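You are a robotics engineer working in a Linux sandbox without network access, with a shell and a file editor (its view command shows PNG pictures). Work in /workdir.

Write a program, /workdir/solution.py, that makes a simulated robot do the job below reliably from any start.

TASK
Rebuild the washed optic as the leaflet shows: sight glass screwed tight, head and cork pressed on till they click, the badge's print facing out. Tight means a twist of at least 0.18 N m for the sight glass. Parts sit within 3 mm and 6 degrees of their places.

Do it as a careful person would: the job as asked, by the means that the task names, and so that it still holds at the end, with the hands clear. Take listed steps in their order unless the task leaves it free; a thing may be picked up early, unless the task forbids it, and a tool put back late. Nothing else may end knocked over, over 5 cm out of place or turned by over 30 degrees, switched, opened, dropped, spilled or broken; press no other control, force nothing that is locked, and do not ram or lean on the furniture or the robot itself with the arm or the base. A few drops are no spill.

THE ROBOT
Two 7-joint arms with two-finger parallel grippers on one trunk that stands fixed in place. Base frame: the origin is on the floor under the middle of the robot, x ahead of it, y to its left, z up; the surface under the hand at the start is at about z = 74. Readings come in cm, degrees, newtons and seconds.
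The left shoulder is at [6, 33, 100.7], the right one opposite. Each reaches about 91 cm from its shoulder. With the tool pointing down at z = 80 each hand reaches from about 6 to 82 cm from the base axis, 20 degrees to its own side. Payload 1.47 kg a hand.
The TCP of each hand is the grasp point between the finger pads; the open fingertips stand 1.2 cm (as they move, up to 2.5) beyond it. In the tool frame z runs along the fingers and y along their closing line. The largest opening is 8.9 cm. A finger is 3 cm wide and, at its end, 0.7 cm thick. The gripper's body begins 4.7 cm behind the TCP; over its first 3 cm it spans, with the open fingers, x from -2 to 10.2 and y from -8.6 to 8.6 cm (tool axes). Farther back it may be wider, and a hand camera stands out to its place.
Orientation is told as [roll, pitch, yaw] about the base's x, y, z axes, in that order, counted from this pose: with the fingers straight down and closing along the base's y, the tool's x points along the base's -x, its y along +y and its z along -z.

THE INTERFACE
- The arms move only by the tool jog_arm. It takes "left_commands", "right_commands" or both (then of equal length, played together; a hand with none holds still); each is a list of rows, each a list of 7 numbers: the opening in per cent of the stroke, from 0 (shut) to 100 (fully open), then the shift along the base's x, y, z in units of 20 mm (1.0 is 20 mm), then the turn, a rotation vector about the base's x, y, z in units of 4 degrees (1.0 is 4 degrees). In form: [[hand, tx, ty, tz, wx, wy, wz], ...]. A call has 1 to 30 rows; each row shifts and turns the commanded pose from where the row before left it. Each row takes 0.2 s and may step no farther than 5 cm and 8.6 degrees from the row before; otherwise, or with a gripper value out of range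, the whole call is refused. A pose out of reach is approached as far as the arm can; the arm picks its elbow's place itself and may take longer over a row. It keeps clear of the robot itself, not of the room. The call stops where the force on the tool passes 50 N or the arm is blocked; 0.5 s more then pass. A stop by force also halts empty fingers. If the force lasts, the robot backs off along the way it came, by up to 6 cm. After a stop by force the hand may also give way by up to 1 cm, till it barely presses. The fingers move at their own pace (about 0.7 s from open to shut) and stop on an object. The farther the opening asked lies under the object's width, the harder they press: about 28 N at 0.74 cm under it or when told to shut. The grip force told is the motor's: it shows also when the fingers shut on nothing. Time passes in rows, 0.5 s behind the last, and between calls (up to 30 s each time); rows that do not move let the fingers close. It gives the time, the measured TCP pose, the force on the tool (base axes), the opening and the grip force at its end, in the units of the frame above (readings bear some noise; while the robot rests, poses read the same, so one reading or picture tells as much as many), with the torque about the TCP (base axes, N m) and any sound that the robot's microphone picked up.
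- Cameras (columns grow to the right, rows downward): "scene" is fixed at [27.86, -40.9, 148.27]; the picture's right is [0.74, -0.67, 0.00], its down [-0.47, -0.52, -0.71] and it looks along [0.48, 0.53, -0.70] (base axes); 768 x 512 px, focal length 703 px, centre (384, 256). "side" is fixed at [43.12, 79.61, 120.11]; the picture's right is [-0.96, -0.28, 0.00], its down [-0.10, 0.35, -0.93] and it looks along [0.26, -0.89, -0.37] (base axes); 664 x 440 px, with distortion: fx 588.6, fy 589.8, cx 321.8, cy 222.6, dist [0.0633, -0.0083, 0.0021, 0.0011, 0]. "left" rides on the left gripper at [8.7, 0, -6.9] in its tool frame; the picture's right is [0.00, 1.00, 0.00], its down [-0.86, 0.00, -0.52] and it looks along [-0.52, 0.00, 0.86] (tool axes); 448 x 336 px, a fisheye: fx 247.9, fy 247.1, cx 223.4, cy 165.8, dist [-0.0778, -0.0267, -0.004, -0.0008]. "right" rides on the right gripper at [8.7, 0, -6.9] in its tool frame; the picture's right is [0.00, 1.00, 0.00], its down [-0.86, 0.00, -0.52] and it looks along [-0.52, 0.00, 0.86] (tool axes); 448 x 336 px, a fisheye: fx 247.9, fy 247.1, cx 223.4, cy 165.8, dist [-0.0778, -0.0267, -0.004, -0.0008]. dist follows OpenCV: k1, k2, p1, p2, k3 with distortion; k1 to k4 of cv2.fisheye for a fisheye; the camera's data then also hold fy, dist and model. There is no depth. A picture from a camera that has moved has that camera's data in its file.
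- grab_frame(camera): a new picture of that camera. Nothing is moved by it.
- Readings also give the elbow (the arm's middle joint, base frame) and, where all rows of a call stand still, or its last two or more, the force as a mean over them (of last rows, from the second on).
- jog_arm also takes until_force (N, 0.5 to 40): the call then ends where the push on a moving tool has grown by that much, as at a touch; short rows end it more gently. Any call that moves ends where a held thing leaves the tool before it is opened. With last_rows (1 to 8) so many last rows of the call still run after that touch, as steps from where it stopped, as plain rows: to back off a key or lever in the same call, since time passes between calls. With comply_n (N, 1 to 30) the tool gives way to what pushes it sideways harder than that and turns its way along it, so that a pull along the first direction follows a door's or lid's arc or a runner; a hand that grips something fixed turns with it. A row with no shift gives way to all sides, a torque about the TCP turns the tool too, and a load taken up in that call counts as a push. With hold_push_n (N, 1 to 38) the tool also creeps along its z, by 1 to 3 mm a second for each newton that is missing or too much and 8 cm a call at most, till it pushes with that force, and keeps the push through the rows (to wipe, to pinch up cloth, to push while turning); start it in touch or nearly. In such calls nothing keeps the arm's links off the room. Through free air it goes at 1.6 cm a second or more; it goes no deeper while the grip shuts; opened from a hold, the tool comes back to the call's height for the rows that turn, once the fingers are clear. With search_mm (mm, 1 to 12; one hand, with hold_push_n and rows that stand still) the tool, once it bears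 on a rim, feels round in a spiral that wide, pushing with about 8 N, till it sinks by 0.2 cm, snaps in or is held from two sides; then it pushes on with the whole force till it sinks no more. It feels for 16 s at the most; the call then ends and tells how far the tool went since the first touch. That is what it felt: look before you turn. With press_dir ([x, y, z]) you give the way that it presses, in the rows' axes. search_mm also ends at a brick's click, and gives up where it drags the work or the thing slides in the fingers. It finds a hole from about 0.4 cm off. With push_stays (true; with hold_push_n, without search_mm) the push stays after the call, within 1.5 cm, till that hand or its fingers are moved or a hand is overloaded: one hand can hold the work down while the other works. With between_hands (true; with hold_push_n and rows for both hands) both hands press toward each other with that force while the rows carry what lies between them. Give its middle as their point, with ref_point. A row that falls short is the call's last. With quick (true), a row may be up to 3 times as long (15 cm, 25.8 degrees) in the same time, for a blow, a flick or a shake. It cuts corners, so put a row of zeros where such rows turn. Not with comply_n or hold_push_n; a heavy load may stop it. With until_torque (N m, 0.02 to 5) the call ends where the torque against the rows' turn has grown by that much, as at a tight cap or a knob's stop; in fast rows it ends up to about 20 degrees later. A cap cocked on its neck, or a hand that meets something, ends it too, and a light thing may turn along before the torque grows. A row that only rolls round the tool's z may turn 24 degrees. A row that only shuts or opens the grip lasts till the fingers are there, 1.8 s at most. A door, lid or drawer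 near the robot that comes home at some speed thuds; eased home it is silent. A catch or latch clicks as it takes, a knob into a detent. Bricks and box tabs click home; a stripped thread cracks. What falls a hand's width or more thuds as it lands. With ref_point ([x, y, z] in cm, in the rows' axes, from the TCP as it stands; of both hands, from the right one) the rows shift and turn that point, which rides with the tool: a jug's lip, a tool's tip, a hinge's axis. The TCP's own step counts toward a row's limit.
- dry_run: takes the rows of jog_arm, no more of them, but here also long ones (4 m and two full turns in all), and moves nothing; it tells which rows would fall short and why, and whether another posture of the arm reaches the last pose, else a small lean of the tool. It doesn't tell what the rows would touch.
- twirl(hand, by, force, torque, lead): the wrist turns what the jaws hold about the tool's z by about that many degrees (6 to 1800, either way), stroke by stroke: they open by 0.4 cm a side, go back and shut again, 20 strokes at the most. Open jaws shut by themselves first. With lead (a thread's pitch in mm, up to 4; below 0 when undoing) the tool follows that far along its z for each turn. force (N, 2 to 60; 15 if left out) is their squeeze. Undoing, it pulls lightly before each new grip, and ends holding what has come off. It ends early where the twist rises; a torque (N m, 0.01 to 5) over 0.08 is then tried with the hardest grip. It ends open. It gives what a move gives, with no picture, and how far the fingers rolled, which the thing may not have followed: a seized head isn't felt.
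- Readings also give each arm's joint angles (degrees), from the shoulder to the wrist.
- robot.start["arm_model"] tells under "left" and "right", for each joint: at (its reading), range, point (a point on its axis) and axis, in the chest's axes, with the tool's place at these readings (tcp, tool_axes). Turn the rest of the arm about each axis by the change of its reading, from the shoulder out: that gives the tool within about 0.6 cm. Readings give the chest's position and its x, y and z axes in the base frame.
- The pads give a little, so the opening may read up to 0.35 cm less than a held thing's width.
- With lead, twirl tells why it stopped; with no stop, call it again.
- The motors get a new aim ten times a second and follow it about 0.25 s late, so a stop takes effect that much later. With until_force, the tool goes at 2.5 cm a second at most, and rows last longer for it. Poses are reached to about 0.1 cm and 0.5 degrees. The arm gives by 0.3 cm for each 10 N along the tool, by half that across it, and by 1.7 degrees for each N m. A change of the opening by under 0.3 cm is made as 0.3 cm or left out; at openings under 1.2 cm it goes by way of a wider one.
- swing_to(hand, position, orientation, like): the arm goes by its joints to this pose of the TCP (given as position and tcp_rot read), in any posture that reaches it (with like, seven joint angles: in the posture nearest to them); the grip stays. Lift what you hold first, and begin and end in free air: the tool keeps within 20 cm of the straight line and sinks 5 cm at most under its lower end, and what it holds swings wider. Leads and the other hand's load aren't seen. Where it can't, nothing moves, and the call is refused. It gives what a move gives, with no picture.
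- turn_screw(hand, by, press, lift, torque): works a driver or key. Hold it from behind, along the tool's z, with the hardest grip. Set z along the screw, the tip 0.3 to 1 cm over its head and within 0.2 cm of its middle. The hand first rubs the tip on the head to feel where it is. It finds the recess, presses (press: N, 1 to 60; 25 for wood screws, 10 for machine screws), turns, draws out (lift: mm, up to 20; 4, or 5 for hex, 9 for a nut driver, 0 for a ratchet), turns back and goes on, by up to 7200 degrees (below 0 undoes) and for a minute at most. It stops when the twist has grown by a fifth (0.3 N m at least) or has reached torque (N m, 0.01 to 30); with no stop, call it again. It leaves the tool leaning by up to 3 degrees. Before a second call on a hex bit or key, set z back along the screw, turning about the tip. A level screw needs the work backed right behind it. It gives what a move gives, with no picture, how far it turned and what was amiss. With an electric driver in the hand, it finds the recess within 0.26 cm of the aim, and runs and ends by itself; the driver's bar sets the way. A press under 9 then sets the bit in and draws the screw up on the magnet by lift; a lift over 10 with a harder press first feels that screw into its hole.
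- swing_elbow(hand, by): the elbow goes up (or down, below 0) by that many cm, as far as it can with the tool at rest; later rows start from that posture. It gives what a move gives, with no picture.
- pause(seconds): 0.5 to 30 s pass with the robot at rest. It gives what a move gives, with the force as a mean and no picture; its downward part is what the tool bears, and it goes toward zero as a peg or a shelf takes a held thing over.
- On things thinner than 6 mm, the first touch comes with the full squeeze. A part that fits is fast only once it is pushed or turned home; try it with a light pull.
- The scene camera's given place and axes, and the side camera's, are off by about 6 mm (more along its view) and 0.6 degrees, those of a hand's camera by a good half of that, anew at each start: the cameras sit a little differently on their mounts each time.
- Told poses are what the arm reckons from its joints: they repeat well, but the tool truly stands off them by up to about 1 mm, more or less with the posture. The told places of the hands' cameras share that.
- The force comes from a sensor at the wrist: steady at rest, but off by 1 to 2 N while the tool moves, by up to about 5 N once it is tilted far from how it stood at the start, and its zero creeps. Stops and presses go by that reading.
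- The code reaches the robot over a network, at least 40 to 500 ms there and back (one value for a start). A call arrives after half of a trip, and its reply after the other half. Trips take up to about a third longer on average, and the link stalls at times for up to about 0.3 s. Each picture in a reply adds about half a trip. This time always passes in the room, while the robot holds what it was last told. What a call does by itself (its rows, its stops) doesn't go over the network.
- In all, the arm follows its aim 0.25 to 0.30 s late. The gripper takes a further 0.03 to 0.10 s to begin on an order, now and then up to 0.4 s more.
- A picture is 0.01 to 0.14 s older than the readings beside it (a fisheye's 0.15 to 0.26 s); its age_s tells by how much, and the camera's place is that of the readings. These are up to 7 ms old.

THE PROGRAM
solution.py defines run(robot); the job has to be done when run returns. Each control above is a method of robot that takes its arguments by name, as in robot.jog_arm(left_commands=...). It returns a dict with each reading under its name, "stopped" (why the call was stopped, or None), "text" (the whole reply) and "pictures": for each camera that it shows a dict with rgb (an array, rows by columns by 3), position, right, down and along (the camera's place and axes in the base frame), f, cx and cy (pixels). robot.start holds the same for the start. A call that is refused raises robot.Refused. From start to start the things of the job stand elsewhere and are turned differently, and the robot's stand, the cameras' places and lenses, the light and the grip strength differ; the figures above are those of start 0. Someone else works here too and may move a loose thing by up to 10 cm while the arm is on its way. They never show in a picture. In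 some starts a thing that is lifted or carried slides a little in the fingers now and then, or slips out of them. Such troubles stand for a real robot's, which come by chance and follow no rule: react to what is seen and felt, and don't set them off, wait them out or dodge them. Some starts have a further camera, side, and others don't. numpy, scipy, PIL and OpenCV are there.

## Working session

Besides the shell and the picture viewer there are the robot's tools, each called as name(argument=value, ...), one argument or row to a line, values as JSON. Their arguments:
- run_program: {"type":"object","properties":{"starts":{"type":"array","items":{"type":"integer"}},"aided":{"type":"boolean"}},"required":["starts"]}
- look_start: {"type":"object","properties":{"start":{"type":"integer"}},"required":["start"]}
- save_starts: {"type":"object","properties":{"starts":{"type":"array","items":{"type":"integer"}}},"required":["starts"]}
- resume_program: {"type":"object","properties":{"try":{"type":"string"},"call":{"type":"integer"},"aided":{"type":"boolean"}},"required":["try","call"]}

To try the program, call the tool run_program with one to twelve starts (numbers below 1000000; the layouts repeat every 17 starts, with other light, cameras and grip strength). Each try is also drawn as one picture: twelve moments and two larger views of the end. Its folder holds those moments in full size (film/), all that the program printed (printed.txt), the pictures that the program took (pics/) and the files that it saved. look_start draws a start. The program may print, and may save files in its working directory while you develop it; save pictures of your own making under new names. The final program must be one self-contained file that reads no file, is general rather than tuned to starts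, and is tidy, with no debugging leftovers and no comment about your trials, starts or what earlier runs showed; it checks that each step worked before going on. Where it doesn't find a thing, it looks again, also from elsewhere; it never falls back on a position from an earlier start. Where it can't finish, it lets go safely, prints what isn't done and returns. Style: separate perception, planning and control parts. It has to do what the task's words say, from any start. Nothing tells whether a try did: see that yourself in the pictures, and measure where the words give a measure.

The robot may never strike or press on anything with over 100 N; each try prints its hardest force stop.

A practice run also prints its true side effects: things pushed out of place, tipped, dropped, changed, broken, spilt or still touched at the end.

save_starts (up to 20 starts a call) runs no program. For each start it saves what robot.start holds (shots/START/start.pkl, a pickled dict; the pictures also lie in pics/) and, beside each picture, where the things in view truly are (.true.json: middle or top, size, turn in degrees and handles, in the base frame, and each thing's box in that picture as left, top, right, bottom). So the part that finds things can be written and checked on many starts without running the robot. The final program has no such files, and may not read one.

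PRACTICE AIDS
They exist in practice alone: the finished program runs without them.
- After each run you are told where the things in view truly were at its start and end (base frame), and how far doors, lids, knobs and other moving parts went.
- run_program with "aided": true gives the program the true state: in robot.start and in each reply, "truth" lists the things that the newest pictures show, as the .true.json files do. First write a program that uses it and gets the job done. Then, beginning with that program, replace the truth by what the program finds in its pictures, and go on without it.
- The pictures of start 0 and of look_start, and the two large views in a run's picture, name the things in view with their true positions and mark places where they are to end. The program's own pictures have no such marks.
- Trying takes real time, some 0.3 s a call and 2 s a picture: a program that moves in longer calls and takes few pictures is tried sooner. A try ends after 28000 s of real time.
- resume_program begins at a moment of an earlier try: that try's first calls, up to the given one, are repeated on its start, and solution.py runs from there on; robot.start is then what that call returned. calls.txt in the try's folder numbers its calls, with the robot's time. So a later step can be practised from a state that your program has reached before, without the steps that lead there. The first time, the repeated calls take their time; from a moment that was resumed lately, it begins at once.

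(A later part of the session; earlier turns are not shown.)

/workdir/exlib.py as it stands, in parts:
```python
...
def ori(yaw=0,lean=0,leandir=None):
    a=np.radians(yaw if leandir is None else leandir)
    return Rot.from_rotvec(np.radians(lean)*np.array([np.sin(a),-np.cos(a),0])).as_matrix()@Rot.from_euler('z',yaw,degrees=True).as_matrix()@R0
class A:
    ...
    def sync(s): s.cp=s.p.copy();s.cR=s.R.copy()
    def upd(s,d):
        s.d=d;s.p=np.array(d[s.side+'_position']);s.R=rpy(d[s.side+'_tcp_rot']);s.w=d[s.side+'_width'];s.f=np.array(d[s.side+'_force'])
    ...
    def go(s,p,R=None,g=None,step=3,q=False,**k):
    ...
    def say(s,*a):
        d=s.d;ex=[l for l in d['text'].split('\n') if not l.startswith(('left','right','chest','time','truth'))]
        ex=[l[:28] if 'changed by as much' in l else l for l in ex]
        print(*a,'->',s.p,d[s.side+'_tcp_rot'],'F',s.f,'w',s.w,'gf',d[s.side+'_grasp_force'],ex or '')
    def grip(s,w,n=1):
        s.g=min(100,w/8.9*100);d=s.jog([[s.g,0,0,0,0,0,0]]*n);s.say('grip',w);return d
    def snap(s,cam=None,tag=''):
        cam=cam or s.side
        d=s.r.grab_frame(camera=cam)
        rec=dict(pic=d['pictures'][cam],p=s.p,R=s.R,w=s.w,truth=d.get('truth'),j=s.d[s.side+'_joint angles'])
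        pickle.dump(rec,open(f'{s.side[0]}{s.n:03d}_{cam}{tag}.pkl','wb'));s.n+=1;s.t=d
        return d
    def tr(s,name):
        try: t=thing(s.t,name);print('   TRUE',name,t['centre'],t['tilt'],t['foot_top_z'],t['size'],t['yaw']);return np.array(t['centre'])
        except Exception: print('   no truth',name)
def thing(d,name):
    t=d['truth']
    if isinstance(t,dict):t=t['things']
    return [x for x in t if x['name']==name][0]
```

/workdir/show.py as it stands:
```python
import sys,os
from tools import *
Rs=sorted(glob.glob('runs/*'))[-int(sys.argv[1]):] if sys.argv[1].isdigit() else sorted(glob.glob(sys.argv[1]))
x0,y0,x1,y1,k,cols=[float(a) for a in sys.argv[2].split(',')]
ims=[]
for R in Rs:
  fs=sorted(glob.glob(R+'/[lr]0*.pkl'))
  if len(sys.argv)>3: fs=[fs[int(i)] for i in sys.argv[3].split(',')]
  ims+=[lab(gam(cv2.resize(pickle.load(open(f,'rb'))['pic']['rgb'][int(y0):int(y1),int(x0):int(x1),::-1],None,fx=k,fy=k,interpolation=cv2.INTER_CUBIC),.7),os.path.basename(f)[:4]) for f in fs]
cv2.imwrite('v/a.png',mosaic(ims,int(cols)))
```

run_program(
  starts=[0,3,4,10],
  aided=true,
)

```text
start 0: the program ran to its end; ended at 18 s after 16 calls; force stops 0; side effects: none; picture: runs/006_start0/film.png
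truly, at the start (base frame, cm): sealing ring middle [63.5, 26.2, 77.2], turned 91.0 degrees; valve spindle middle [69.5, 20.0, 78.3], turned 90.0 degrees; coil spring middle [63.7, 20.0, 77.7], turned 90.0 degrees; measure badge middle [69.5, 25.6, 76.2], turned -90.0 degrees; sight glass middle [65.2, -12.3, 76.1], turned -94.0 degrees; optic head middle [73.6, 8.0, 76.2], turned -17.0 degrees; cork sleeve middle [80.1, 3.7, 75.2], turned 122.0 degrees; thumb nut middle [62.0, 55.0, 91.2], turned -90.0 degrees; tasting glass middle [58.0, -20.5, 77.5], turned 90.0 degrees; top cover middle [62.0, 60.0, 90.5], turned -90.0 degrees
truly, at the end (base frame, cm): sealing ring middle [61.5, 8.0, 81.8], turned 91.0 degrees; valve spindle middle [69.5, 20.0, 78.3], turned 90.0 degrees; coil spring middle [63.7, 20.0, 77.7], turned 90.0 degrees; measure badge middle [69.5, 25.6, 76.2], turned -90.0 degrees; sight glass middle [65.2, -12.3, 76.1], turned -94.0 degrees; optic head middle [73.6, 8.0, 76.2], turned -17.0 degrees; cork sleeve middle [80.1, 3.7, 75.2], turned 122.0 degrees; tasting glass middle [58.0, -20.5, 77.5], turned 90.0 degrees; tasting glass middle [66.8, -20.5, 77.5], turned 90.0 degrees; leaflet middle [94.4, 11.4, 87.3], turned -89.0 degrees; tasting glass middle [75.6, -20.5, 77.5], turned 90.0 degrees; scrap tray middle [76.5, 41.0, 75.3], turned -90.0 degrees; red miniature middle [75.5, -29.0, 79.3], turned -90.0 degrees
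77.2 2.6 [0, 0] [61.5  8. ]
grip 2.6 -> [63.57 26.12 79.74] [0.0, 0.0, 0.1] F [0.  0.2 0.3] w 2.59 gf 1.1 
   TRUE sealing ring [61.5, 7.9, 83.4] 0 [83.1, 83.6] [3.6, 3.6, 0.5] 91.0
go [61.5  8.  84.6] -> [61.58  7.94 85.01] [0.0, 0.0, 0.1] F [0.5 0.4 0.9] w 2.56 gf 0.0 ['stopped in row 12 (left hand']
   TRUE sealing ring [61.5, 7.9, 81.8] 0 [81.5, 82.0] [3.6, 3.6, 0.5] 91.0
grip 3.2 -> [61.58  7.94 85.  ] [0.0, 0.0, 0.1] F [0.6 0.3 0.4] w 3.17 gf 0.1 
   TRUE sealing ring [61.5, 8.0, 81.8] 0 [81.5, 82.0] [3.6, 3.6, 0.5] 91.0
grip 4.2 -> [61.58  7.94 85.01] [0.0, 0.0, 0.1] F [0.5 0.3 0.5] w 4.18 gf 0.0 
   TRUE sealing ring [61.5, 8.0, 81.8] 0 [81.5, 82.0] [3.6, 3.6, 0.5] 91.0
   TRUE sealing ring [61.5, 8.0, 81.8] 0 [81.5, 82.0] [3.6, 3.6, 0.5] 91.0

start 3: the program ran to its end; ended at 22 s after 16 calls; force stops 0; side effects: none; picture: runs/006_start3/film.png
truly, at the start (base frame, cm): sealing ring middle [68.7, 20.8, 77.2], turned 90.0 degrees; valve spindle middle [74.5, 15.0, 78.3], turned 90.0 degrees; coil spring middle [68.7, 15.0, 77.7], turned 90.0 degrees; measure badge middle [74.5, 20.6, 76.2], turned -90.0 degrees; sight glass middle [60.4, -4.8, 76.1], turned 44.0 degrees; optic head middle [78.2, -1.0, 76.2], turned -165.0 degrees; cork sleeve middle [66.5, -13.8, 75.2], turned -28.0 degrees; thumb nut middle [67.0, 50.0, 91.2], turned -90.0 degrees
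truly, at the end (base frame, cm): sealing ring middle [68.6, 20.8, 77.2], turned 90.0 degrees; valve spindle middle [74.5, 15.0, 78.3], turned 90.0 degrees; coil spring middle [68.7, 15.0, 77.7], turned 90.0 degrees; measure badge middle [74.5, 20.6, 76.2], turned -90.0 degrees; sight glass middle [60.4, -4.8, 76.1], turned 44.0 degrees; optic head middle [78.2, -1.0, 76.2], turned -165.0 degrees; cork sleeve middle [66.5, -13.8, 75.2], turned -28.0 degrees; tasting glass middle [63.0, -25.5, 77.5], turned 90.0 degrees; tasting glass middle [71.8, -25.5, 77.5], turned 90.0 degrees; leaflet middle [99.0, 0.0, 87.3], turned -92.0 degrees; tasting glass middle [80.6, -25.5, 77.5], turned 90.0 degrees; scrap tray middle [81.5, 36.0, 75.3], turned -90.0 degrees; red miniature middle [80.5, -34.0, 79.3], turned -90.0 degrees
77.2 2.6 [0.2, 0] [66.5  3. ]
grip 2.6 -> [68.76 20.73 79.75] [0.1, -0.1, 0.0] F [ 0.1 -0.2  1.2] w 2.64 gf 0.6 
   TRUE sealing ring [68.6, 20.8, 77.2] 0 [77.0, 77.5] [3.6, 3.6, 0.5] 90.0
go [66.7  3.  84.6] -> [66.8   2.92 85.03] [0.0, 0.0, -0.1] F [0.2 0.1 0.5] w 2.55 gf 0.0 ['stopped in row 13 (left hand']
   TRUE sealing ring [68.6, 20.8, 77.2] 0 [77.0, 77.5] [3.6, 3.6, 0.5] 90.0
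grip 3.2 -> [66.8   2.92 85.03] [0.0, -0.1, -0.1] F [0.2 0.2 0. ] w 3.17 gf 0.0 
   TRUE sealing ring [68.6, 20.8, 77.2] 0 [77.0, 77.5] [3.6, 3.6, 0.5] 90.0
grip 4.2 -> [66.8   2.92 85.03] [0.0, -0.1, -0.1] F [ 0.1  0.1 -0.1] w 4.16 gf 0.0 
   TRUE sealing ring [68.6, 20.8, 77.2] 0 [77.0, 77.5] [3.6, 3.6, 0.5] 90.0
   TRUE sealing ring [68.6, 20.8, 77.2] 0 [77.0, 77.5] [3.6, 3.6, 0.5] 90.0

start 4: the program ran to its end; ended at 17 s after 16 calls; force stops 0; side effects: none; picture: runs/006_start4/film.png
truly, at the start (base frame, cm): sealing ring middle [63.7, 10.8, 77.2], turned 90.0 degrees; valve spindle middle [69.5, 5.0, 78.3], turned 90.0 degrees; coil spring middle [63.7, 5.0, 77.7], turned 90.0 degrees; measure badge middle [69.5, 10.6, 76.2], turned -90.0 degrees; sight glass middle [54.3, -14.2, 76.1], turned 51.0 degrees; optic head middle [66.7, 17.8, 76.2], turned -55.0 degrees; cork sleeve middle [78.8, 1.0, 75.2], turned 121.0 degrees; thumb nut middle [62.0, 40.0, 91.2], turned -90.0 degrees; top cover middle [62.0, 45.0, 90.5], turned -90.0 degrees; tasting glass middle [58.0, -35.5, 77.5], turned 90.0 degrees
truly, at the end (base frame, cm): sealing ring middle [61.5, -7.1, 81.8], turned 90.0 degrees; valve spindle middle [69.5, 5.0, 78.3], turned 90.0 degrees; coil spring middle [63.7, 5.0, 77.7], turned 90.0 degrees; measure badge middle [69.5, 10.6, 76.2], turned -90.0 degrees; sight glass middle [54.3, -14.2, 76.1], turned 51.0 degrees; optic head middle [66.7, 17.8, 76.2], turned -55.0 degrees; cork sleeve middle [78.8, 1.0, 75.2], turned 121.0 degrees; tasting glass middle [58.0, -35.5, 77.5], turned 90.0 degrees; tasting glass middle [66.8, -35.5, 77.5], turned 90.0 degrees; leaflet middle [93.0, -5.6, 87.3], turned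 -89.0 degrees; tasting glass middle [75.6, -35.5, 77.5], turned 90.0 degrees; scrap tray middle [76.5, 26.0, 75.3], turned -90.0 degrees; red miniature middle [75.5, -44.0, 79.3], turned -90.0 degrees
77.1 2.0 [0, 0] [61.5 -7. ]
grip 2.0 -> [63.69 10.75 79.54] [0.0, -0.1, -0.1] F [0.2 0.1 0.3] w 2.08 gf 5.7 ['stopped in row 1 (left hand): the held thing left the tool; the commanded pose is now the measured one']
   TRUE sealing ring [61.4, -7.1, 83.4] 0 [83.2, 83.7] [3.6, 3.6, 0.5] 90.0
go [61.5 -7.  84.6] -> [61.48 -7.02 85.04] [0.1, -0.1, -0.1] F [0.2 0.4 0.6] w 2.08 gf 5.1 ['stopped in row 12 (left hand']
   TRUE sealing ring [61.5, -7.1, 82.8] 0 [82.5, 83.0] [3.6, 3.6, 0.5] 90.0
grip 3.2 -> [61.48 -7.02 85.04] [0.1, -0.1, -0.1] F [ 0.2  0.1 -0.1] w 3.23 gf 0.1 
   TRUE sealing ring [61.5, -7.1, 81.8] 0 [81.5, 82.0] [3.6, 3.6, 0.5] 90.0
grip 4.2 -> [61.48 -7.03 85.04] [0.1, -0.1, -0.1] F [0.5 0.4 0. ] w 4.22 gf 0.1 
   TRUE sealing ring [61.5, -7.1, 81.8] 0 [81.5, 82.0] [3.6, 3.6, 0.5] 90.0
   TRUE sealing ring [61.5, -7.1, 81.8] 0 [81.5, 82.0] [3.6, 3.6, 0.5] 90.0

start 10: the program ran to its end; ended at 19 s after 16 calls; force stops 0; side effects: none; picture: runs/006_start10/film.png
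truly, at the start (base frame, cm): sealing ring middle [68.8, 20.9, 77.2], turned 91.0 degrees; valve spindle middle [74.5, 15.0, 78.3], turned 90.0 degrees; coil spring middle [68.7, 15.0, 77.7], turned 90.0 degrees; measure badge middle [74.5, 20.6, 76.2], turned -90.0 degrees; sight glass middle [54.5, 17.5, 76.1], turned -155.0 degrees; optic head middle [69.7, -11.7, 76.2], turned 130.0 degrees; cork sleeve middle [79.1, -10.8, 75.2], turned 118.0 degrees; thumb nut middle [67.0, 50.0, 91.2], turned -90.0 degrees; top cover middle [67.0, 55.0, 90.5], turned -90.0 degrees; steel barrel middle [67.0, 55.0, 83.7], turned -90.0 degrees; thumb nut middle [67.0, 60.0, 91.2], turned -90.0 degrees; piston middle [67.0, 55.0, 87.6], turned -90.0 degrees; tasting glass middle [63.0, -25.5, 77.5], turned 90.0 degrees; tasting glass middle [71.8, -25.5, 77.5], turned 90.0 degrees; scrap tray middle [81.5, 36.0, 75.3], turned -90.0 degrees
truly, at the end (base frame, cm): sealing ring middle [66.5, 3.1, 81.8], turned 90.0 degrees; valve spindle middle [74.5, 15.0, 78.3], turned 90.0 degrees; coil spring middle [68.7, 15.0, 77.7], turned 90.0 degrees; measure badge middle [74.5, 20.6, 76.2], turned -90.0 degrees; sight glass middle [54.5, 17.5, 76.1], turned -155.0 degrees; optic head middle [69.7, -11.7, 76.2], turned 130.0 degrees; cork sleeve middle [79.1, -10.8, 75.2], turned 118.0 degrees; leaflet middle [96.9, -4.0, 87.3], turned -90.0 degrees; tasting glass middle [63.0, -25.5, 77.5], turned 90.0 degrees; tasting glass middle [71.8, -25.5, 77.5], turned 90.0 degrees; tasting glass middle [80.6, -25.5, 77.5], turned 90.0 degrees; scrap tray middle [81.5, 36.0, 75.3], turned -90.0 degrees; red miniature middle [80.5, -34.0, 79.3], turned -90.0 degrees
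77.2 2.6 [0, 0.2] [66.5  3. ]
grip 2.6 -> [68.84 20.9  79.68] [0.0, -0.1, 0.2] F [0.  0.  0.3] w 2.6 gf 1.0 
   TRUE sealing ring [66.5, 3.2, 83.5] 0 [83.2, 83.7] [3.6, 3.6, 0.5] 90.0
go [66.5  3.2 84.6] -> [66.56  3.19 85.  ] [0.0, 0.1, -0.3] F [-0.1 -0.2  0.7] w 2.56 gf 0.0 ['stopped in row 13 (left hand']
   TRUE sealing ring [66.5, 3.2, 81.8] 0 [81.5, 82.0] [3.6, 3.6, 0.5] 90.0
grip 3.2 -> [66.56  3.19 85.  ] [0.0, 0.1, -0.3] F [ 0.2 -0.2  0.2] w 3.16 gf 0.0 
   TRUE sealing ring [66.5, 3.1, 81.8] 0 [81.5, 82.0] [3.6, 3.6, 0.5] 90.0
grip 4.2 -> [66.56  3.19 85.01] [0.0, 0.1, -0.1] F [ 0.1 -0.1  0.1] w 4.16 gf 0.0 
   TRUE sealing ring [66.5, 3.1, 81.8] 0 [81.5, 82.0] [3.6, 3.6, 0.5] 90.0
   TRUE sealing ring [66.5, 3.1, 81.8] 0 [81.5, 82.0] [3.6, 3.6, 0.5] 90.0
```

```bash
cd /workdir; python show.py 4 164,135,284,245,2,5
```

```text
(no output)
```

View /workdir/v/a.png

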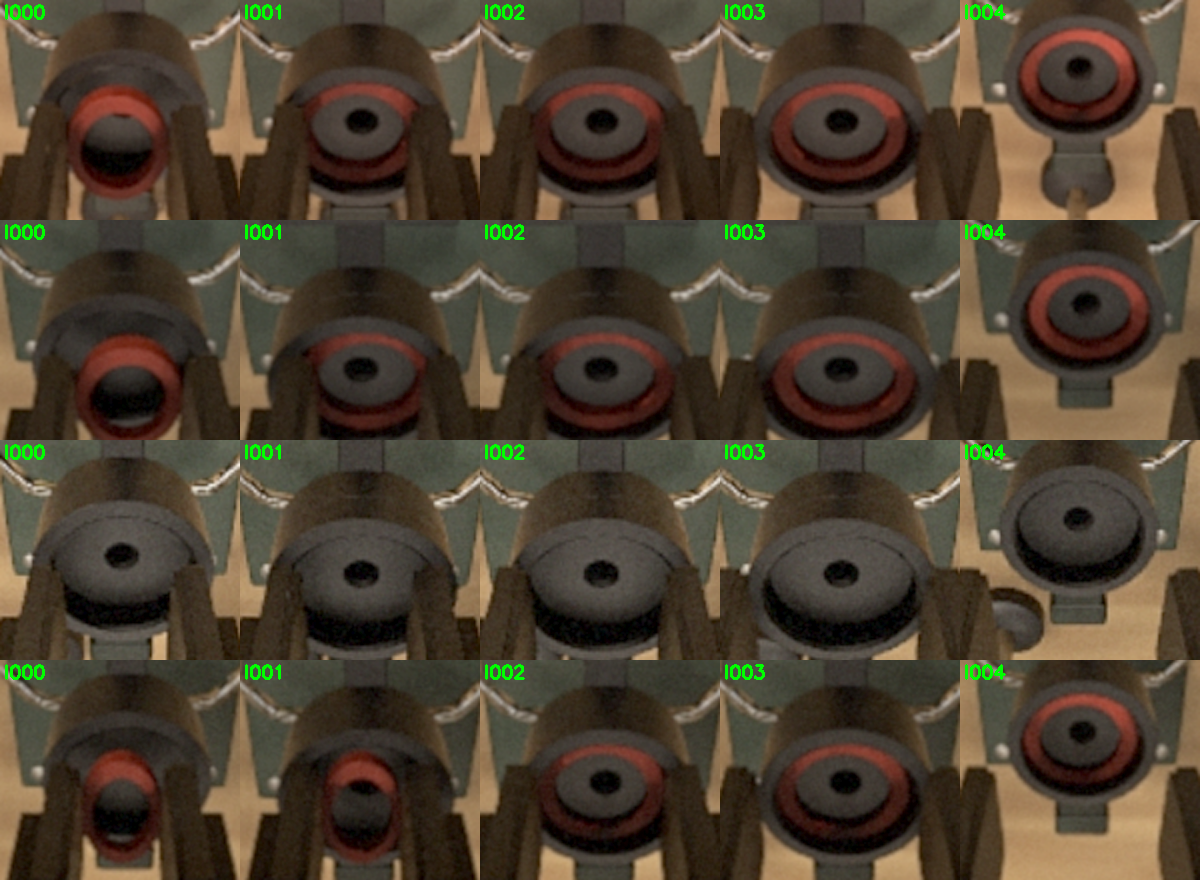

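```bash
cd /workdir; cat > ex.py <<'E'
def run(robot):
    Rr=A(robot,'right');Rr.go([25,-45,108],q=1)
    L=A(robot,'left');T=lambda n:np.array(thing(robot.start,n)['centre'])[:2]
    sp=T('coil spring');C=sp+[-2.2,-12];post=sp+[0,5.8]
    P=T('sealing ring');o=P-post;yaw=(np.degrees(np.arctan2(o[1],o[0]))+35)%180-35
    L.go([*P,90],ori(yaw),g=4.6,q=1);L.go([*P,81],q=1);L.snap()
    L.go([*P,77.06+2.46],step=1,q=1)
    L.grip(2.2);L.snap()
    L.go([*P,82],q=1);L.snap();L.tr('sealing ring')
    L.go([*P,88],q=1);L.go([*C,88],ori(0),q=1);L.go([*C,86.2],q=1);L.snap();L.tr('sealing ring')
    L.go([*C,84.6],step=.15,until_force=2.5);L.snap();L.tr('sealing ring')
    L.grip(4.2);L.go([*C,90],q=1);L.snap();L.tr('sealing ring')
    P=T('valve spindle')
    L.go([*P,90],g=2.5,q=1);L.go([*P,82.6],step=1,q=1);L.grip(0)
    L.go([*P,86],step=.5,q=1);L.go([*P,92],q=1)
    L.go([*(C+[.1,0]),92],q=1);L.go([*(C+[.1,0]),90.0],q=1)
    L.go([*(C+[.1,0]),85.5],step=.2,until_force=5,comply_n=1);L.snap();L.tr('valve spindle')
    L.grip(2.);L.go([*C,92],q=1);L.snap();L.tr('valve spindle')
    L.go([*sp,92],g=2.5,q=1)
    L.go([*sp,80.2],step=2,q=1);L.grip(0.6)
    L.go([*sp,83],step=.5,q=1);L.go([*sp,92],q=1);L.go([*C,92],q=1);L.go([*C,90.3],q=1);L.snap();L.tr('coil spring')
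    L.go([*C,85.5],step=.2,until_force=3);L.snap();L.tr('coil spring')
    L.grip(2.2);L.go([*C,93],q=1);L.snap();L.tr('coil spring')
    P=T('sight glass')
    L.go([*P,93],g=6,q=1);L.go([*P,83],q=1);L.snap()
    L.go([*P,78.6],step=1.5,q=1);L.grip(2.8);L.snap()
    L.go([*P,93],q=1);L.snap();L.go([*C,93],q=1);L.go([*C,88],q=1,step=1);L.snap();L.tr('sight glass')
    L.go([*C,85],step=.15,until_force=3);L.snap();L.tr('sight glass')
    d=robot.twirl(hand='left',by=720,force=20,torque=0.3,lead=2);L.upd(d);L.sync();L.say('twirl');L.snap();L.tr('sight glass');L.tr('sealing ring');L.tr('coil spring')
    print([k for k in d if not k.startswith(('left_','right_'))])
E
cat exlib.py ex.py > solution.py
```

```text
(no output)
```

run_program(
  starts=[5],
  aided=true,
)

```text
start 5: the program ran to its end; ended at 127 s after 58 calls; force stops 0; side effects: none; picture: runs/007_start5/film.png
truly, at the start (base frame, cm): sealing ring middle [60.7, 21.1, 77.0], turned 96.0 degrees; valve spindle middle [64.5, 15.0, 78.3], turned 90.0 degrees; coil spring middle [58.7, 15.0, 77.7], turned 90.0 degrees; measure badge middle [64.5, 20.6, 76.2], turned -90.0 degrees; sight glass middle [45.6, 3.5, 76.1], turned 42.0 degrees; optic head middle [47.4, -7.4, 76.2], turned -39.0 degrees; cork sleeve middle [55.9, -10.8, 75.2], turned 59.0 degrees; tasting glass middle [53.0, -25.5, 77.5], turned 90.0 degrees; tasting glass middle [61.8, -25.5, 77.5], turned 90.0 degrees; thumb nut middle [57.0, 50.0, 91.2], turned -90.0 degrees; tasting glass middle [70.6, -25.5, 77.5], turned 90.0 degrees; top cover middle [57.0, 55.0, 90.5], turned -90.0 degrees; red miniature middle [70.5, -34.0, 79.3], turned -90.0 degrees; steel barrel middle [57.0, 55.0, 83.7], turned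 -90.0 degrees; piston middle [57.0, 55.0, 87.6], turned -90.0 degrees; thumb nut middle [57.0, 60.0, 91.2], turned -90.0 degrees
truly, at the end (base frame, cm): sealing ring middle [60.8, 21.1, 77.0], turned 99.0 degrees; valve spindle middle [56.5, 3.0, 82.1], turned 75.0 degrees; coil spring middle [56.5, 3.0, 83.5], turned 90.0 degrees; measure badge middle [64.5, 20.6, 76.2], turned -90.0 degrees; sight glass middle [56.5, 3.0, 84.2], turned 42.0 degrees; optic head middle [47.4, -7.4, 76.2], turned -39.0 degrees; cork sleeve middle [55.9, -10.8, 75.2], turned 59.0 degrees; leaflet middle [80.8, 3.2, 87.3], turned -101.0 degrees; tasting glass middle [53.0, -25.5, 77.5], turned 90.0 degrees; tasting glass middle [61.8, -25.5, 77.5], turned 90.0 degrees; tasting glass middle [70.6, -25.5, 77.5], turned 90.0 degrees; scrap tray middle [71.5, 36.0, 75.3], turned -90.0 degrees; red miniature middle [70.5, -34.0, 79.3], turned -90.0 degrees
grip 2.2 -> [60.71 21.13 79.59] [0.0, 0.0, 8.7] F [-1.1  0.5  4.4] w 2.25 gf 0.8 
   TRUE sealing ring [60.8, 21.1, 77.0] 17 [76.2, 77.7] [3.6, 3.6, 0.5] 99.0
   TRUE sealing ring [60.8, 21.1, 77.0] 17 [76.2, 77.7] [3.6, 3.6, 0.5] 99.0
go [56.5  3.  84.6] -> [56.5   2.97 85.03] [0.0, 0.1, 0.2] F [-0.3  0.4  0.4] w 2.21 gf 0.1 ['stopped in row 10 (left hand']
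   TRUE sealing ring [60.8, 21.1, 77.0] 17 [76.2, 77.7] [3.6, 3.6, 0.5] 99.0
grip 4.2 -> [56.5   2.97 85.02] [0.0, 0.1, 0.2] F [-0.2  0.2 -0.2] w 4.2 gf 0.1 
   TRUE sealing ring [60.8, 21.1, 77.0] 17 [76.2, 77.7] [3.6, 3.6, 0.5] 99.0
grip 0 -> [64.49 14.97 82.46] [0.0, 0.1, 0.2] F [-0.4  0.1 -0.3] w 0.61 gf 26.6 
go [56.6  3.  85.5] -> [56.58  2.96 89.22] [0.0, 0.1, 0.2] F [-0.2  0.2 -0.5] w 0.61 gf 26.6 ['stopped in row 6 (left hand)']
   TRUE valve spindle [56.6, 3.0, 85.1] 1 [81.2, 88.9] [1.6, 1.6, 7.6] 90.0
grip 2.0 -> [56.58  2.96 89.24] [0.0, 0.1, 0.2] F [-0.2  0.1 -0.2] w 1.99 gf 0.1 
   TRUE valve spindle [56.5, 3.0, 82.1] 0 [78.3, 85.9] [1.6, 1.6, 7.6] 75.0
grip 0.6 -> [58.76 15.04 80.26] [0.0, 0.1, 0.2] F [ 0.   0.3 -0.2] w 1.2 gf 18.4 
   TRUE coil spring [56.5, 3.0, 87.8] 0 [86.3, 89.3] [1.2, 1.2, 3.0] 90.0
go [56.5  3.  85.5] -> [56.57  2.98 86.02] [0.0, 0.1, 0.2] F [-0.3  0.5  0.1] w 1.2 gf 18.1 ['stopped in row 24 (left hand']
   TRUE coil spring [56.5, 3.0, 83.5] 0 [82.0, 85.0] [1.2, 1.2, 3.0] 90.0
grip 2.2 -> [56.53  3.03 86.01] [0.0, 0.1, 0.2] F [-0.3  0.3 -0.5] w 2.21 gf 0.1 
   TRUE coil spring [56.5, 3.0, 83.5] 0 [82.0, 85.0] [1.2, 1.2, 3.0] 90.0
grip 2.8 -> [45.65  3.48 78.59] [0.0, 0.1, 0.2] F [-0.1  0.5  0.2] w 3.59 gf 18.9 
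   TRUE sight glass [56.5, 3.0, 85.5] 0 [83.4, 87.6] [4.1, 4.1, 4.2] 42.0
go [56.5  3.  85. ] -> [56.56  3.01 87.03] [0.0, 0.1, 0.2] F [-0.3 -0.2  0.5] w 3.59 gf 19.2 ['stopped in row 9 (left hand)']
   TRUE sight glass [56.5, 3.0, 84.5] 0 [82.4, 86.6] [4.1, 4.1, 4.2] 42.0
twirl -> [56.57  3.   86.82] [0.4, -0.5, 0.0] F [ 0.   0.4 -0.1] w 5.4 gf 0.0 ['fingers rolled: 720.0', 'strokes: 5']
   TRUE sight glass [56.5, 3.0, 84.2] 0 [82.1, 86.3] [4.1, 4.1, 4.2] 42.0
   TRUE sealing ring [60.8, 21.1, 77.0] 17 [76.2, 77.7] [3.6, 3.6, 0.5] 99.0
   TRUE coil spring [56.5, 3.0, 83.5] 0 [82.0, 85.0] [1.2, 1.2, 3.0] 90.0
['stopped', 'text', 'time_s', 'chest position', 'chest axes', 'fingers rolled', 'strokes', 'truth', 'pictures']
```

```bash
cd /workdir; R=$(ls -d runs/* | tail -1); head -c 900 $R/printed.txt; python show.py 1 164,115,284,275,1.8,6
```

```text
grip 2.2 -> [60.71 21.13 79.59] [0.0, 0.0, 8.7] F [-1.1  0.5  4.4] w 2.25 gf 0.8 
   TRUE sealing ring [60.8, 21.1, 77.0] 17 [76.2, 77.7] [3.6, 3.6, 0.5] 99.0
   TRUE sealing ring [60.8, 21.1, 77.0] 17 [76.2, 77.7] [3.6, 3.6, 0.5] 99.0
go [56.5  3.  84.6] -> [56.5   2.97 85.03] [0.0, 0.1, 0.2] F [-0.3  0.4  0.4] w 2.21 gf 0.1 ['stopped in row 10 (left hand']
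   TRUE sealing ring [60.8, 21.1, 77.0] 17 [76.2, 77.7] [3.6, 3.6, 0.5] 99.0
grip 4.2 -> [56.5   2.97 85.02] [0.0, 0.1, 0.2] F [-0.2  0.2 -0.2] w 4.2 gf 0.1 
   TRUE sealing ring [60.8, 21.1, 77.0] 17 [76.2, 77.7] [3.6, 3.6, 0.5] 99.0
grip 0 -> [64.49 14.97 82.46] [0.0, 0.1, 0.2] F [-0.4  0.1 -0.3] w 0.61 gf 26.6 
go [56.6  3.  85.5] -> [56.58  2.96 89.22] [0.0, 0.1, 0.2] F [-0.2  0.2 -0.5] w 0.61 gf 26.6 ['stopped in row 6 (left hand)']
   TRUE valve spindle [56.6, 3.0, 85.1] 1 [81.2, 88.9] [1.6, 1.6, 7.6] 90.0
grip 2.0 -> [56.58  2
```

View /workdir/v/a.png

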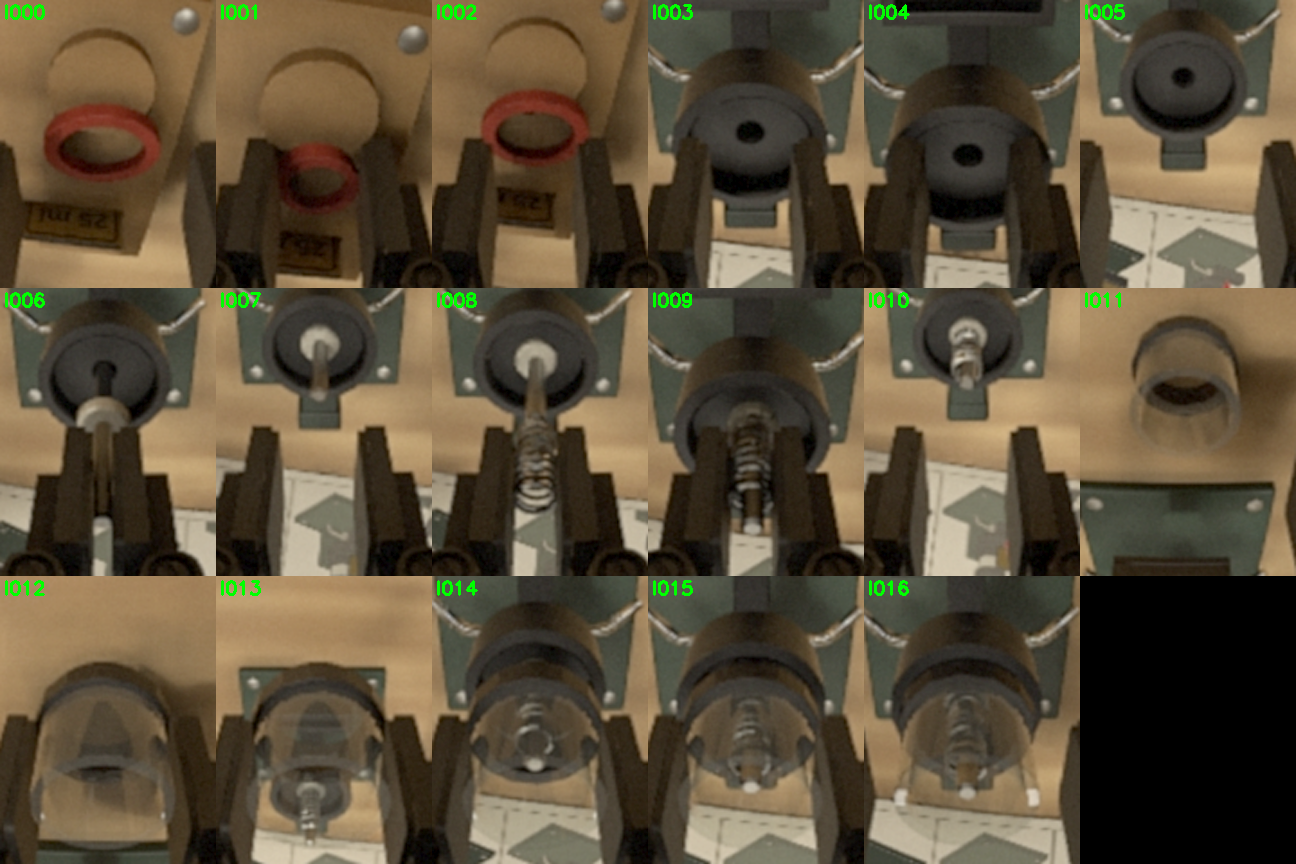

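```bash
cd /workdir; tail -3 runs/007_start5/calls.txt; cat > ex.py <<'E'
def run(robot):
    L=A(robot,'left');C=np.array([56.5,3.])
    for i in range(3):
        d=robot.twirl(hand='left',by=360,force=20,torque=0.3,lead=1.5);L.upd(d);L.sync();L.say('twirl');L.snap();L.tr('sight glass')
        if d['stopped']:break
    L.go([*C,96],ori(0),g=6,q=1)
    P=np.array([47.4,-7.4])
    L.go([*P,96],q=1);L.go([*P,83],q=1);L.snap()
    L.go([*P,76.8],step=1.5,q=1);L.grip(3.4);L.snap()
    L.go([*P,94],q=1);L.snap();L.go([*C,94],q=1);L.go([*C,90],q=1,step=1);L.snap();L.tr('optic head')
    L.go([*C,86],step=.15,until_force=3);L.snap();L.tr('optic head')
    L.go([*C,86],step=.1,until_force=30);L.snap();L.tr('optic head')
    L.grip(6);L.go([*C,96],q=1);L.snap();L.tr('optic head')
    P=np.array([55.9,-10.8])
    L.go([*P,96],g=3.6,q=1);L.go([*P,81],q=1);L.snap()
    L.go([*P,77.4],step=1.5,q=1);L.grip(1.0);L.snap()
    L.go([*P,96],q=1);L.snap();L.go([*C,96],q=1);L.go([*C,94.5],q=1,step=1);L.snap();L.tr('cork sleeve')
    L.go([*C,89],step=.2,until_force=3);L.snap();L.tr('cork sleeve')
    L.go([*C,89],step=.1,until_force=30);L.snap();L.tr('cork sleeve')
    L.grip(4);L.go([*C,97],q=1);L.snap();L.tr('cork sleeve')
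E
cat exlib.py ex.py > solution.py
```

```text
56 76.1 s grab_frame
57 126.8 s twirl
58 127.0 s grab_frame
```

resume_program(
  try="007_start5",
  call=57,
  aided=true,
)

```text
start 5: the program ran to its end; ended at 222 s after 40 calls; force stops 0; side effects: none; picture: runs/008_start5/film.png
truly, at the start (base frame, cm): sealing ring middle [60.7, 21.1, 77.0], turned 96.0 degrees; valve spindle middle [64.5, 15.0, 78.3], turned 90.0 degrees; coil spring middle [58.7, 15.0, 77.7], turned 90.0 degrees; measure badge middle [64.5, 20.6, 76.2], turned -90.0 degrees; sight glass middle [45.6, 3.5, 76.1], turned 42.0 degrees; optic head middle [47.4, -7.4, 76.2], turned -39.0 degrees; cork sleeve middle [55.9, -10.8, 75.2], turned 59.0 degrees; tasting glass middle [53.0, -25.5, 77.5], turned 90.0 degrees; tasting glass middle [61.8, -25.5, 77.5], turned 90.0 degrees; thumb nut middle [57.0, 50.0, 91.2], turned -90.0 degrees; tasting glass middle [70.6, -25.5, 77.5], turned 90.0 degrees; top cover middle [57.0, 55.0, 90.5], turned -90.0 degrees; red miniature middle [70.5, -34.0, 79.3], turned -90.0 degrees; steel barrel middle [57.0, 55.0, 83.7], turned -90.0 degrees; piston middle [57.0, 55.0, 87.6], turned -90.0 degrees; thumb nut middle [57.0, 60.0, 91.2], turned -90.0 degrees
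truly, at the end (base frame, cm): sealing ring middle [60.8, 21.1, 77.0], turned 99.0 degrees; valve spindle middle [56.5, 3.0, 82.1], turned 75.0 degrees; coil spring middle [56.5, 3.0, 83.5], turned 90.0 degrees; measure badge middle [64.5, 20.6, 76.2], turned -90.0 degrees; sight glass middle [56.5, 3.0, 84.1], turned 46.0 degrees; optic head middle [56.5, 3.0, 87.7], turned -37.0 degrees; cork sleeve middle [56.5, 3.0, 88.4], turned 60.0 degrees; leaflet middle [80.8, 3.2, 87.3], turned -101.0 degrees; tasting glass middle [53.0, -25.5, 77.5], turned 90.0 degrees; tasting glass middle [61.8, -25.5, 77.5], turned 90.0 degrees; tasting glass middle [70.6, -25.5, 77.5], turned 90.0 degrees; scrap tray middle [71.5, 36.0, 75.3], turned -90.0 degrees; red miniature middle [70.5, -34.0, 79.3], turned -90.0 degrees
twirl -> [56.55  3.06 86.78] [-0.6, -0.7, 59.3] F [-0.1  0.1  0.1] w 5.35 gf 0.0 ['fingers rolled: 313.0', 'strokes: 4', 'stopped: the twist at the wrist rose to the torque asked for']
   TRUE sight glass [56.5, 3.0, 84.1] 0 [82.0, 86.2] [4.1, 4.1, 4.2] 46.0
grip 3.4 -> [47.3  -7.44 76.78] [0.1, 0.1, 0.1] F [0.4 0.4 0.5] w 4.37 gf 25.7 
   TRUE optic head [56.5, 3.0, 89.4] 0 [87.2, 91.6] [4.4, 4.4, 4.4] -39.0
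go [56.5  3.  86. ] -> [56.43  3.   88.86] [0.1, 0.1, 0.1] F [-0.1  0.2 -0.6] w 4.37 gf 25.9 ['stopped in row 10 (left hand']
   TRUE optic head [56.5, 3.0, 88.3] 0 [86.1, 90.5] [4.4, 4.4, 4.4] -39.0
go [56.5  3.  86. ] -> [56.69  3.   87.34] [0.0, -0.6, -0.1] F [-4.2  5.6 19.1] w 4.33 gf 24.9 ['heard: snap']
   TRUE optic head [56.5, 3.0, 87.7] 0 [85.5, 89.9] [4.4, 4.4, 4.4] -37.0
grip 6 -> [56.68  3.01 87.31] [0.0, -0.5, -0.1] F [-0.5  0.4 -0.1] w 6.05 gf 0.0 
   TRUE optic head [56.5, 3.0, 87.7] 0 [85.5, 89.9] [4.4, 4.4, 4.4] -37.0
grip 1.0 -> [ 55.86 -10.81  77.44] [-0.2, 0.1, -0.1] F [0.  0.5 0. ] w 2.04 gf 25.3 
   TRUE cork sleeve [56.5, 3.0, 92.3] 0 [91.1, 93.5] [2.2, 2.1, 2.4] 59.0
go [56.5  3.  89. ] -> [56.48  2.97 93.1 ] [-0.2, 0.1, -0.1] F [-0.2  0.3  0. ] w 2.04 gf 24.8 ['stopped in row 9 (left hand)']
   TRUE cork sleeve [56.5, 3.0, 90.8] 0 [89.6, 92.0] [2.2, 2.1, 2.4] 59.0
go [56.5  3.  89. ] -> [56.49  3.   90.55] [-0.1, -0.3, -0.1] F [-9.3  7.3 23.5] w 2.04 gf 25.8 ['heard: snap']
   TRUE cork sleeve [56.5, 3.0, 88.4] 0 [87.2, 89.6] [2.2, 2.1, 2.4] 60.0
grip 4 -> [56.48  3.   90.54] [-0.1, -0.3, -0.1] F [-0.1  0.  -0.2] w 3.97 gf 0.0 
   TRUE cork sleeve [56.5, 3.0, 88.4] 0 [87.2, 89.6] [2.2, 2.1, 2.4] 60.0
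```

```bash
cd /workdir; python show.py 1 164,115,284,275,1.8,7
```

```text
(no output)
```

View /workdir/v/a.png

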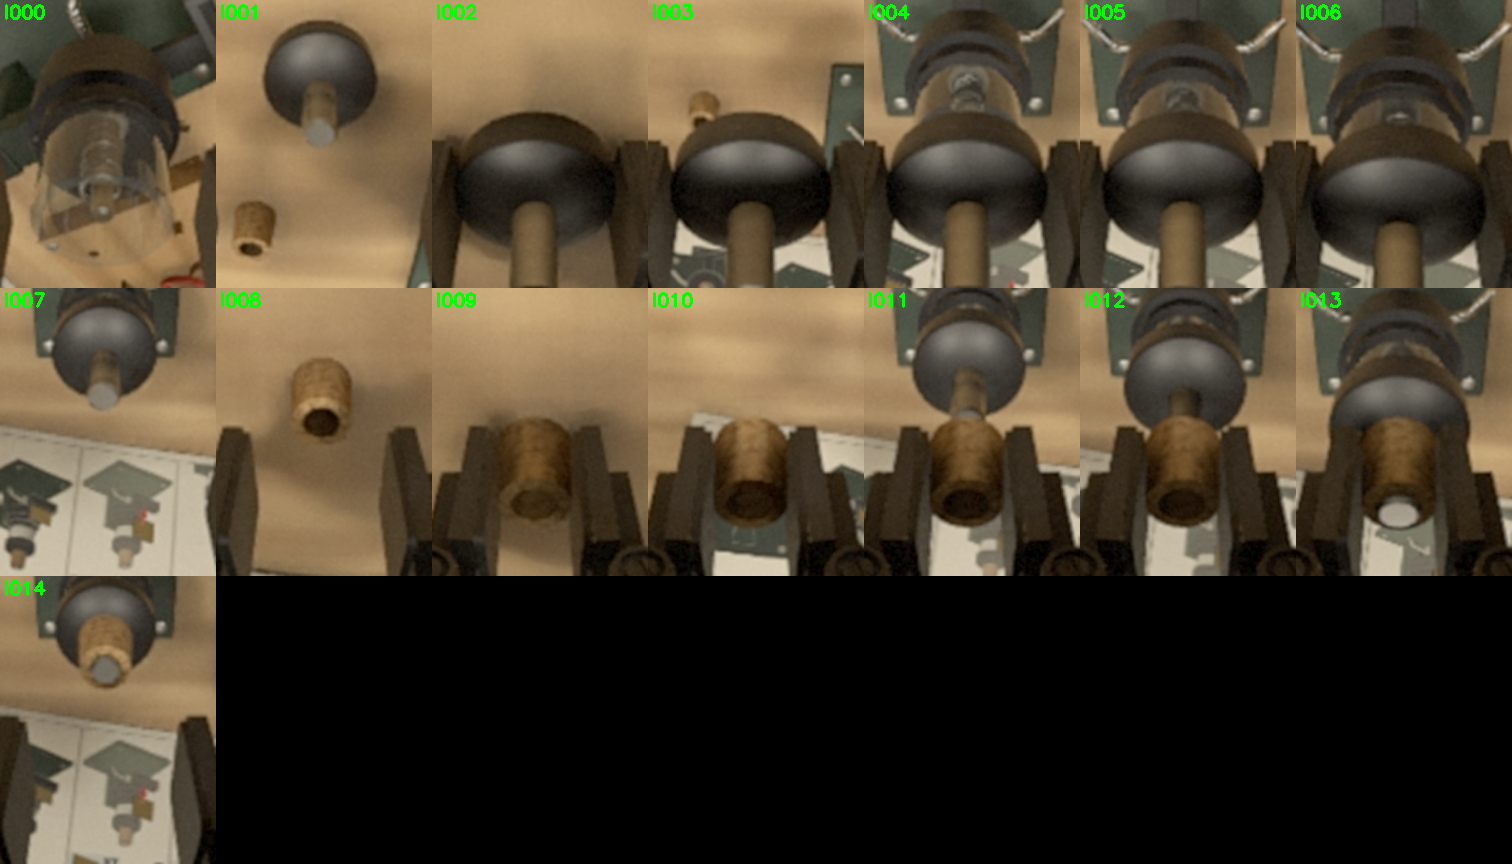

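```bash
cd /workdir; cat > ex.py <<'E'
def run(robot):
    L=A(robot,'left');T=lambda n:np.array(thing(robot.start,n)['centre'])
    sp=T('coil spring')[:2];C=sp+[-2.2,-12];post=sp+[0,5.8]
    P=T('sealing ring');t=thing(robot.start,'sealing ring')['tilt'];o=P[:2]-post;a=np.degrees(np.arctan2(o[1],o[0]));yaw=(a+35)%180-35
    for tt in np.arange(t,-1,-3):
        R=ori(yaw,tt,a+180);wr=P-R[:,2]*27.1
        if np.linalg.norm(wr[:2]-[6,33])<71.3:break
    print('tilt',t,tt,'dir',a)
    n=-R[:,2];g=P+n*(2.46-.12)
    L.go([*P[:2],92],ori(0),g=4.6,q=1);L.go(g+n*8,R,q=1);L.go(g+n*2,q=1);L.snap()
    L.go(g,step=1,q=1)
    L.grip(2.7);L.snap()
    L.go(g+n*.3,g=2.1)
    L.go(g+n*4,q=1);L.snap();L.tr('sealing ring')
    L.go([*P[:2],90],ori(0),q=1);L.go([*C,88],q=1);L.go([*C,86.2],q=1);L.snap();L.tr('sealing ring')
    L.go([*C,84.6],step=.15,until_force=2.5,q=1)
    L.go(L.cp,g=4.2,q=1);L.go([*C,90],q=1);L.snap();L.tr('sealing ring')
    B=T('measure badge')[:2];S=C+[-4.62,0]
    L.go([*B,90],g=5,q=1);L.go([*B,79.0],q=1);L.grip(2.8)
    L.go([*B,82],step=.5,q=1);L.go([*B,90],q=1);L.go([*S,90],q=1);L.go([*S,86.5],q=1);L.snap();L.tr('measure badge')
    L.go([*S,83],step=.2,until_force=3);L.snap();L.tr('measure badge')
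    L.go(L.cp,g=4.6,q=1);L.go([*S,90],q=1);L.snap();L.tr('measure badge')
E
cat exlib.py ex.py > solution.py
```

```text
(no output)
```

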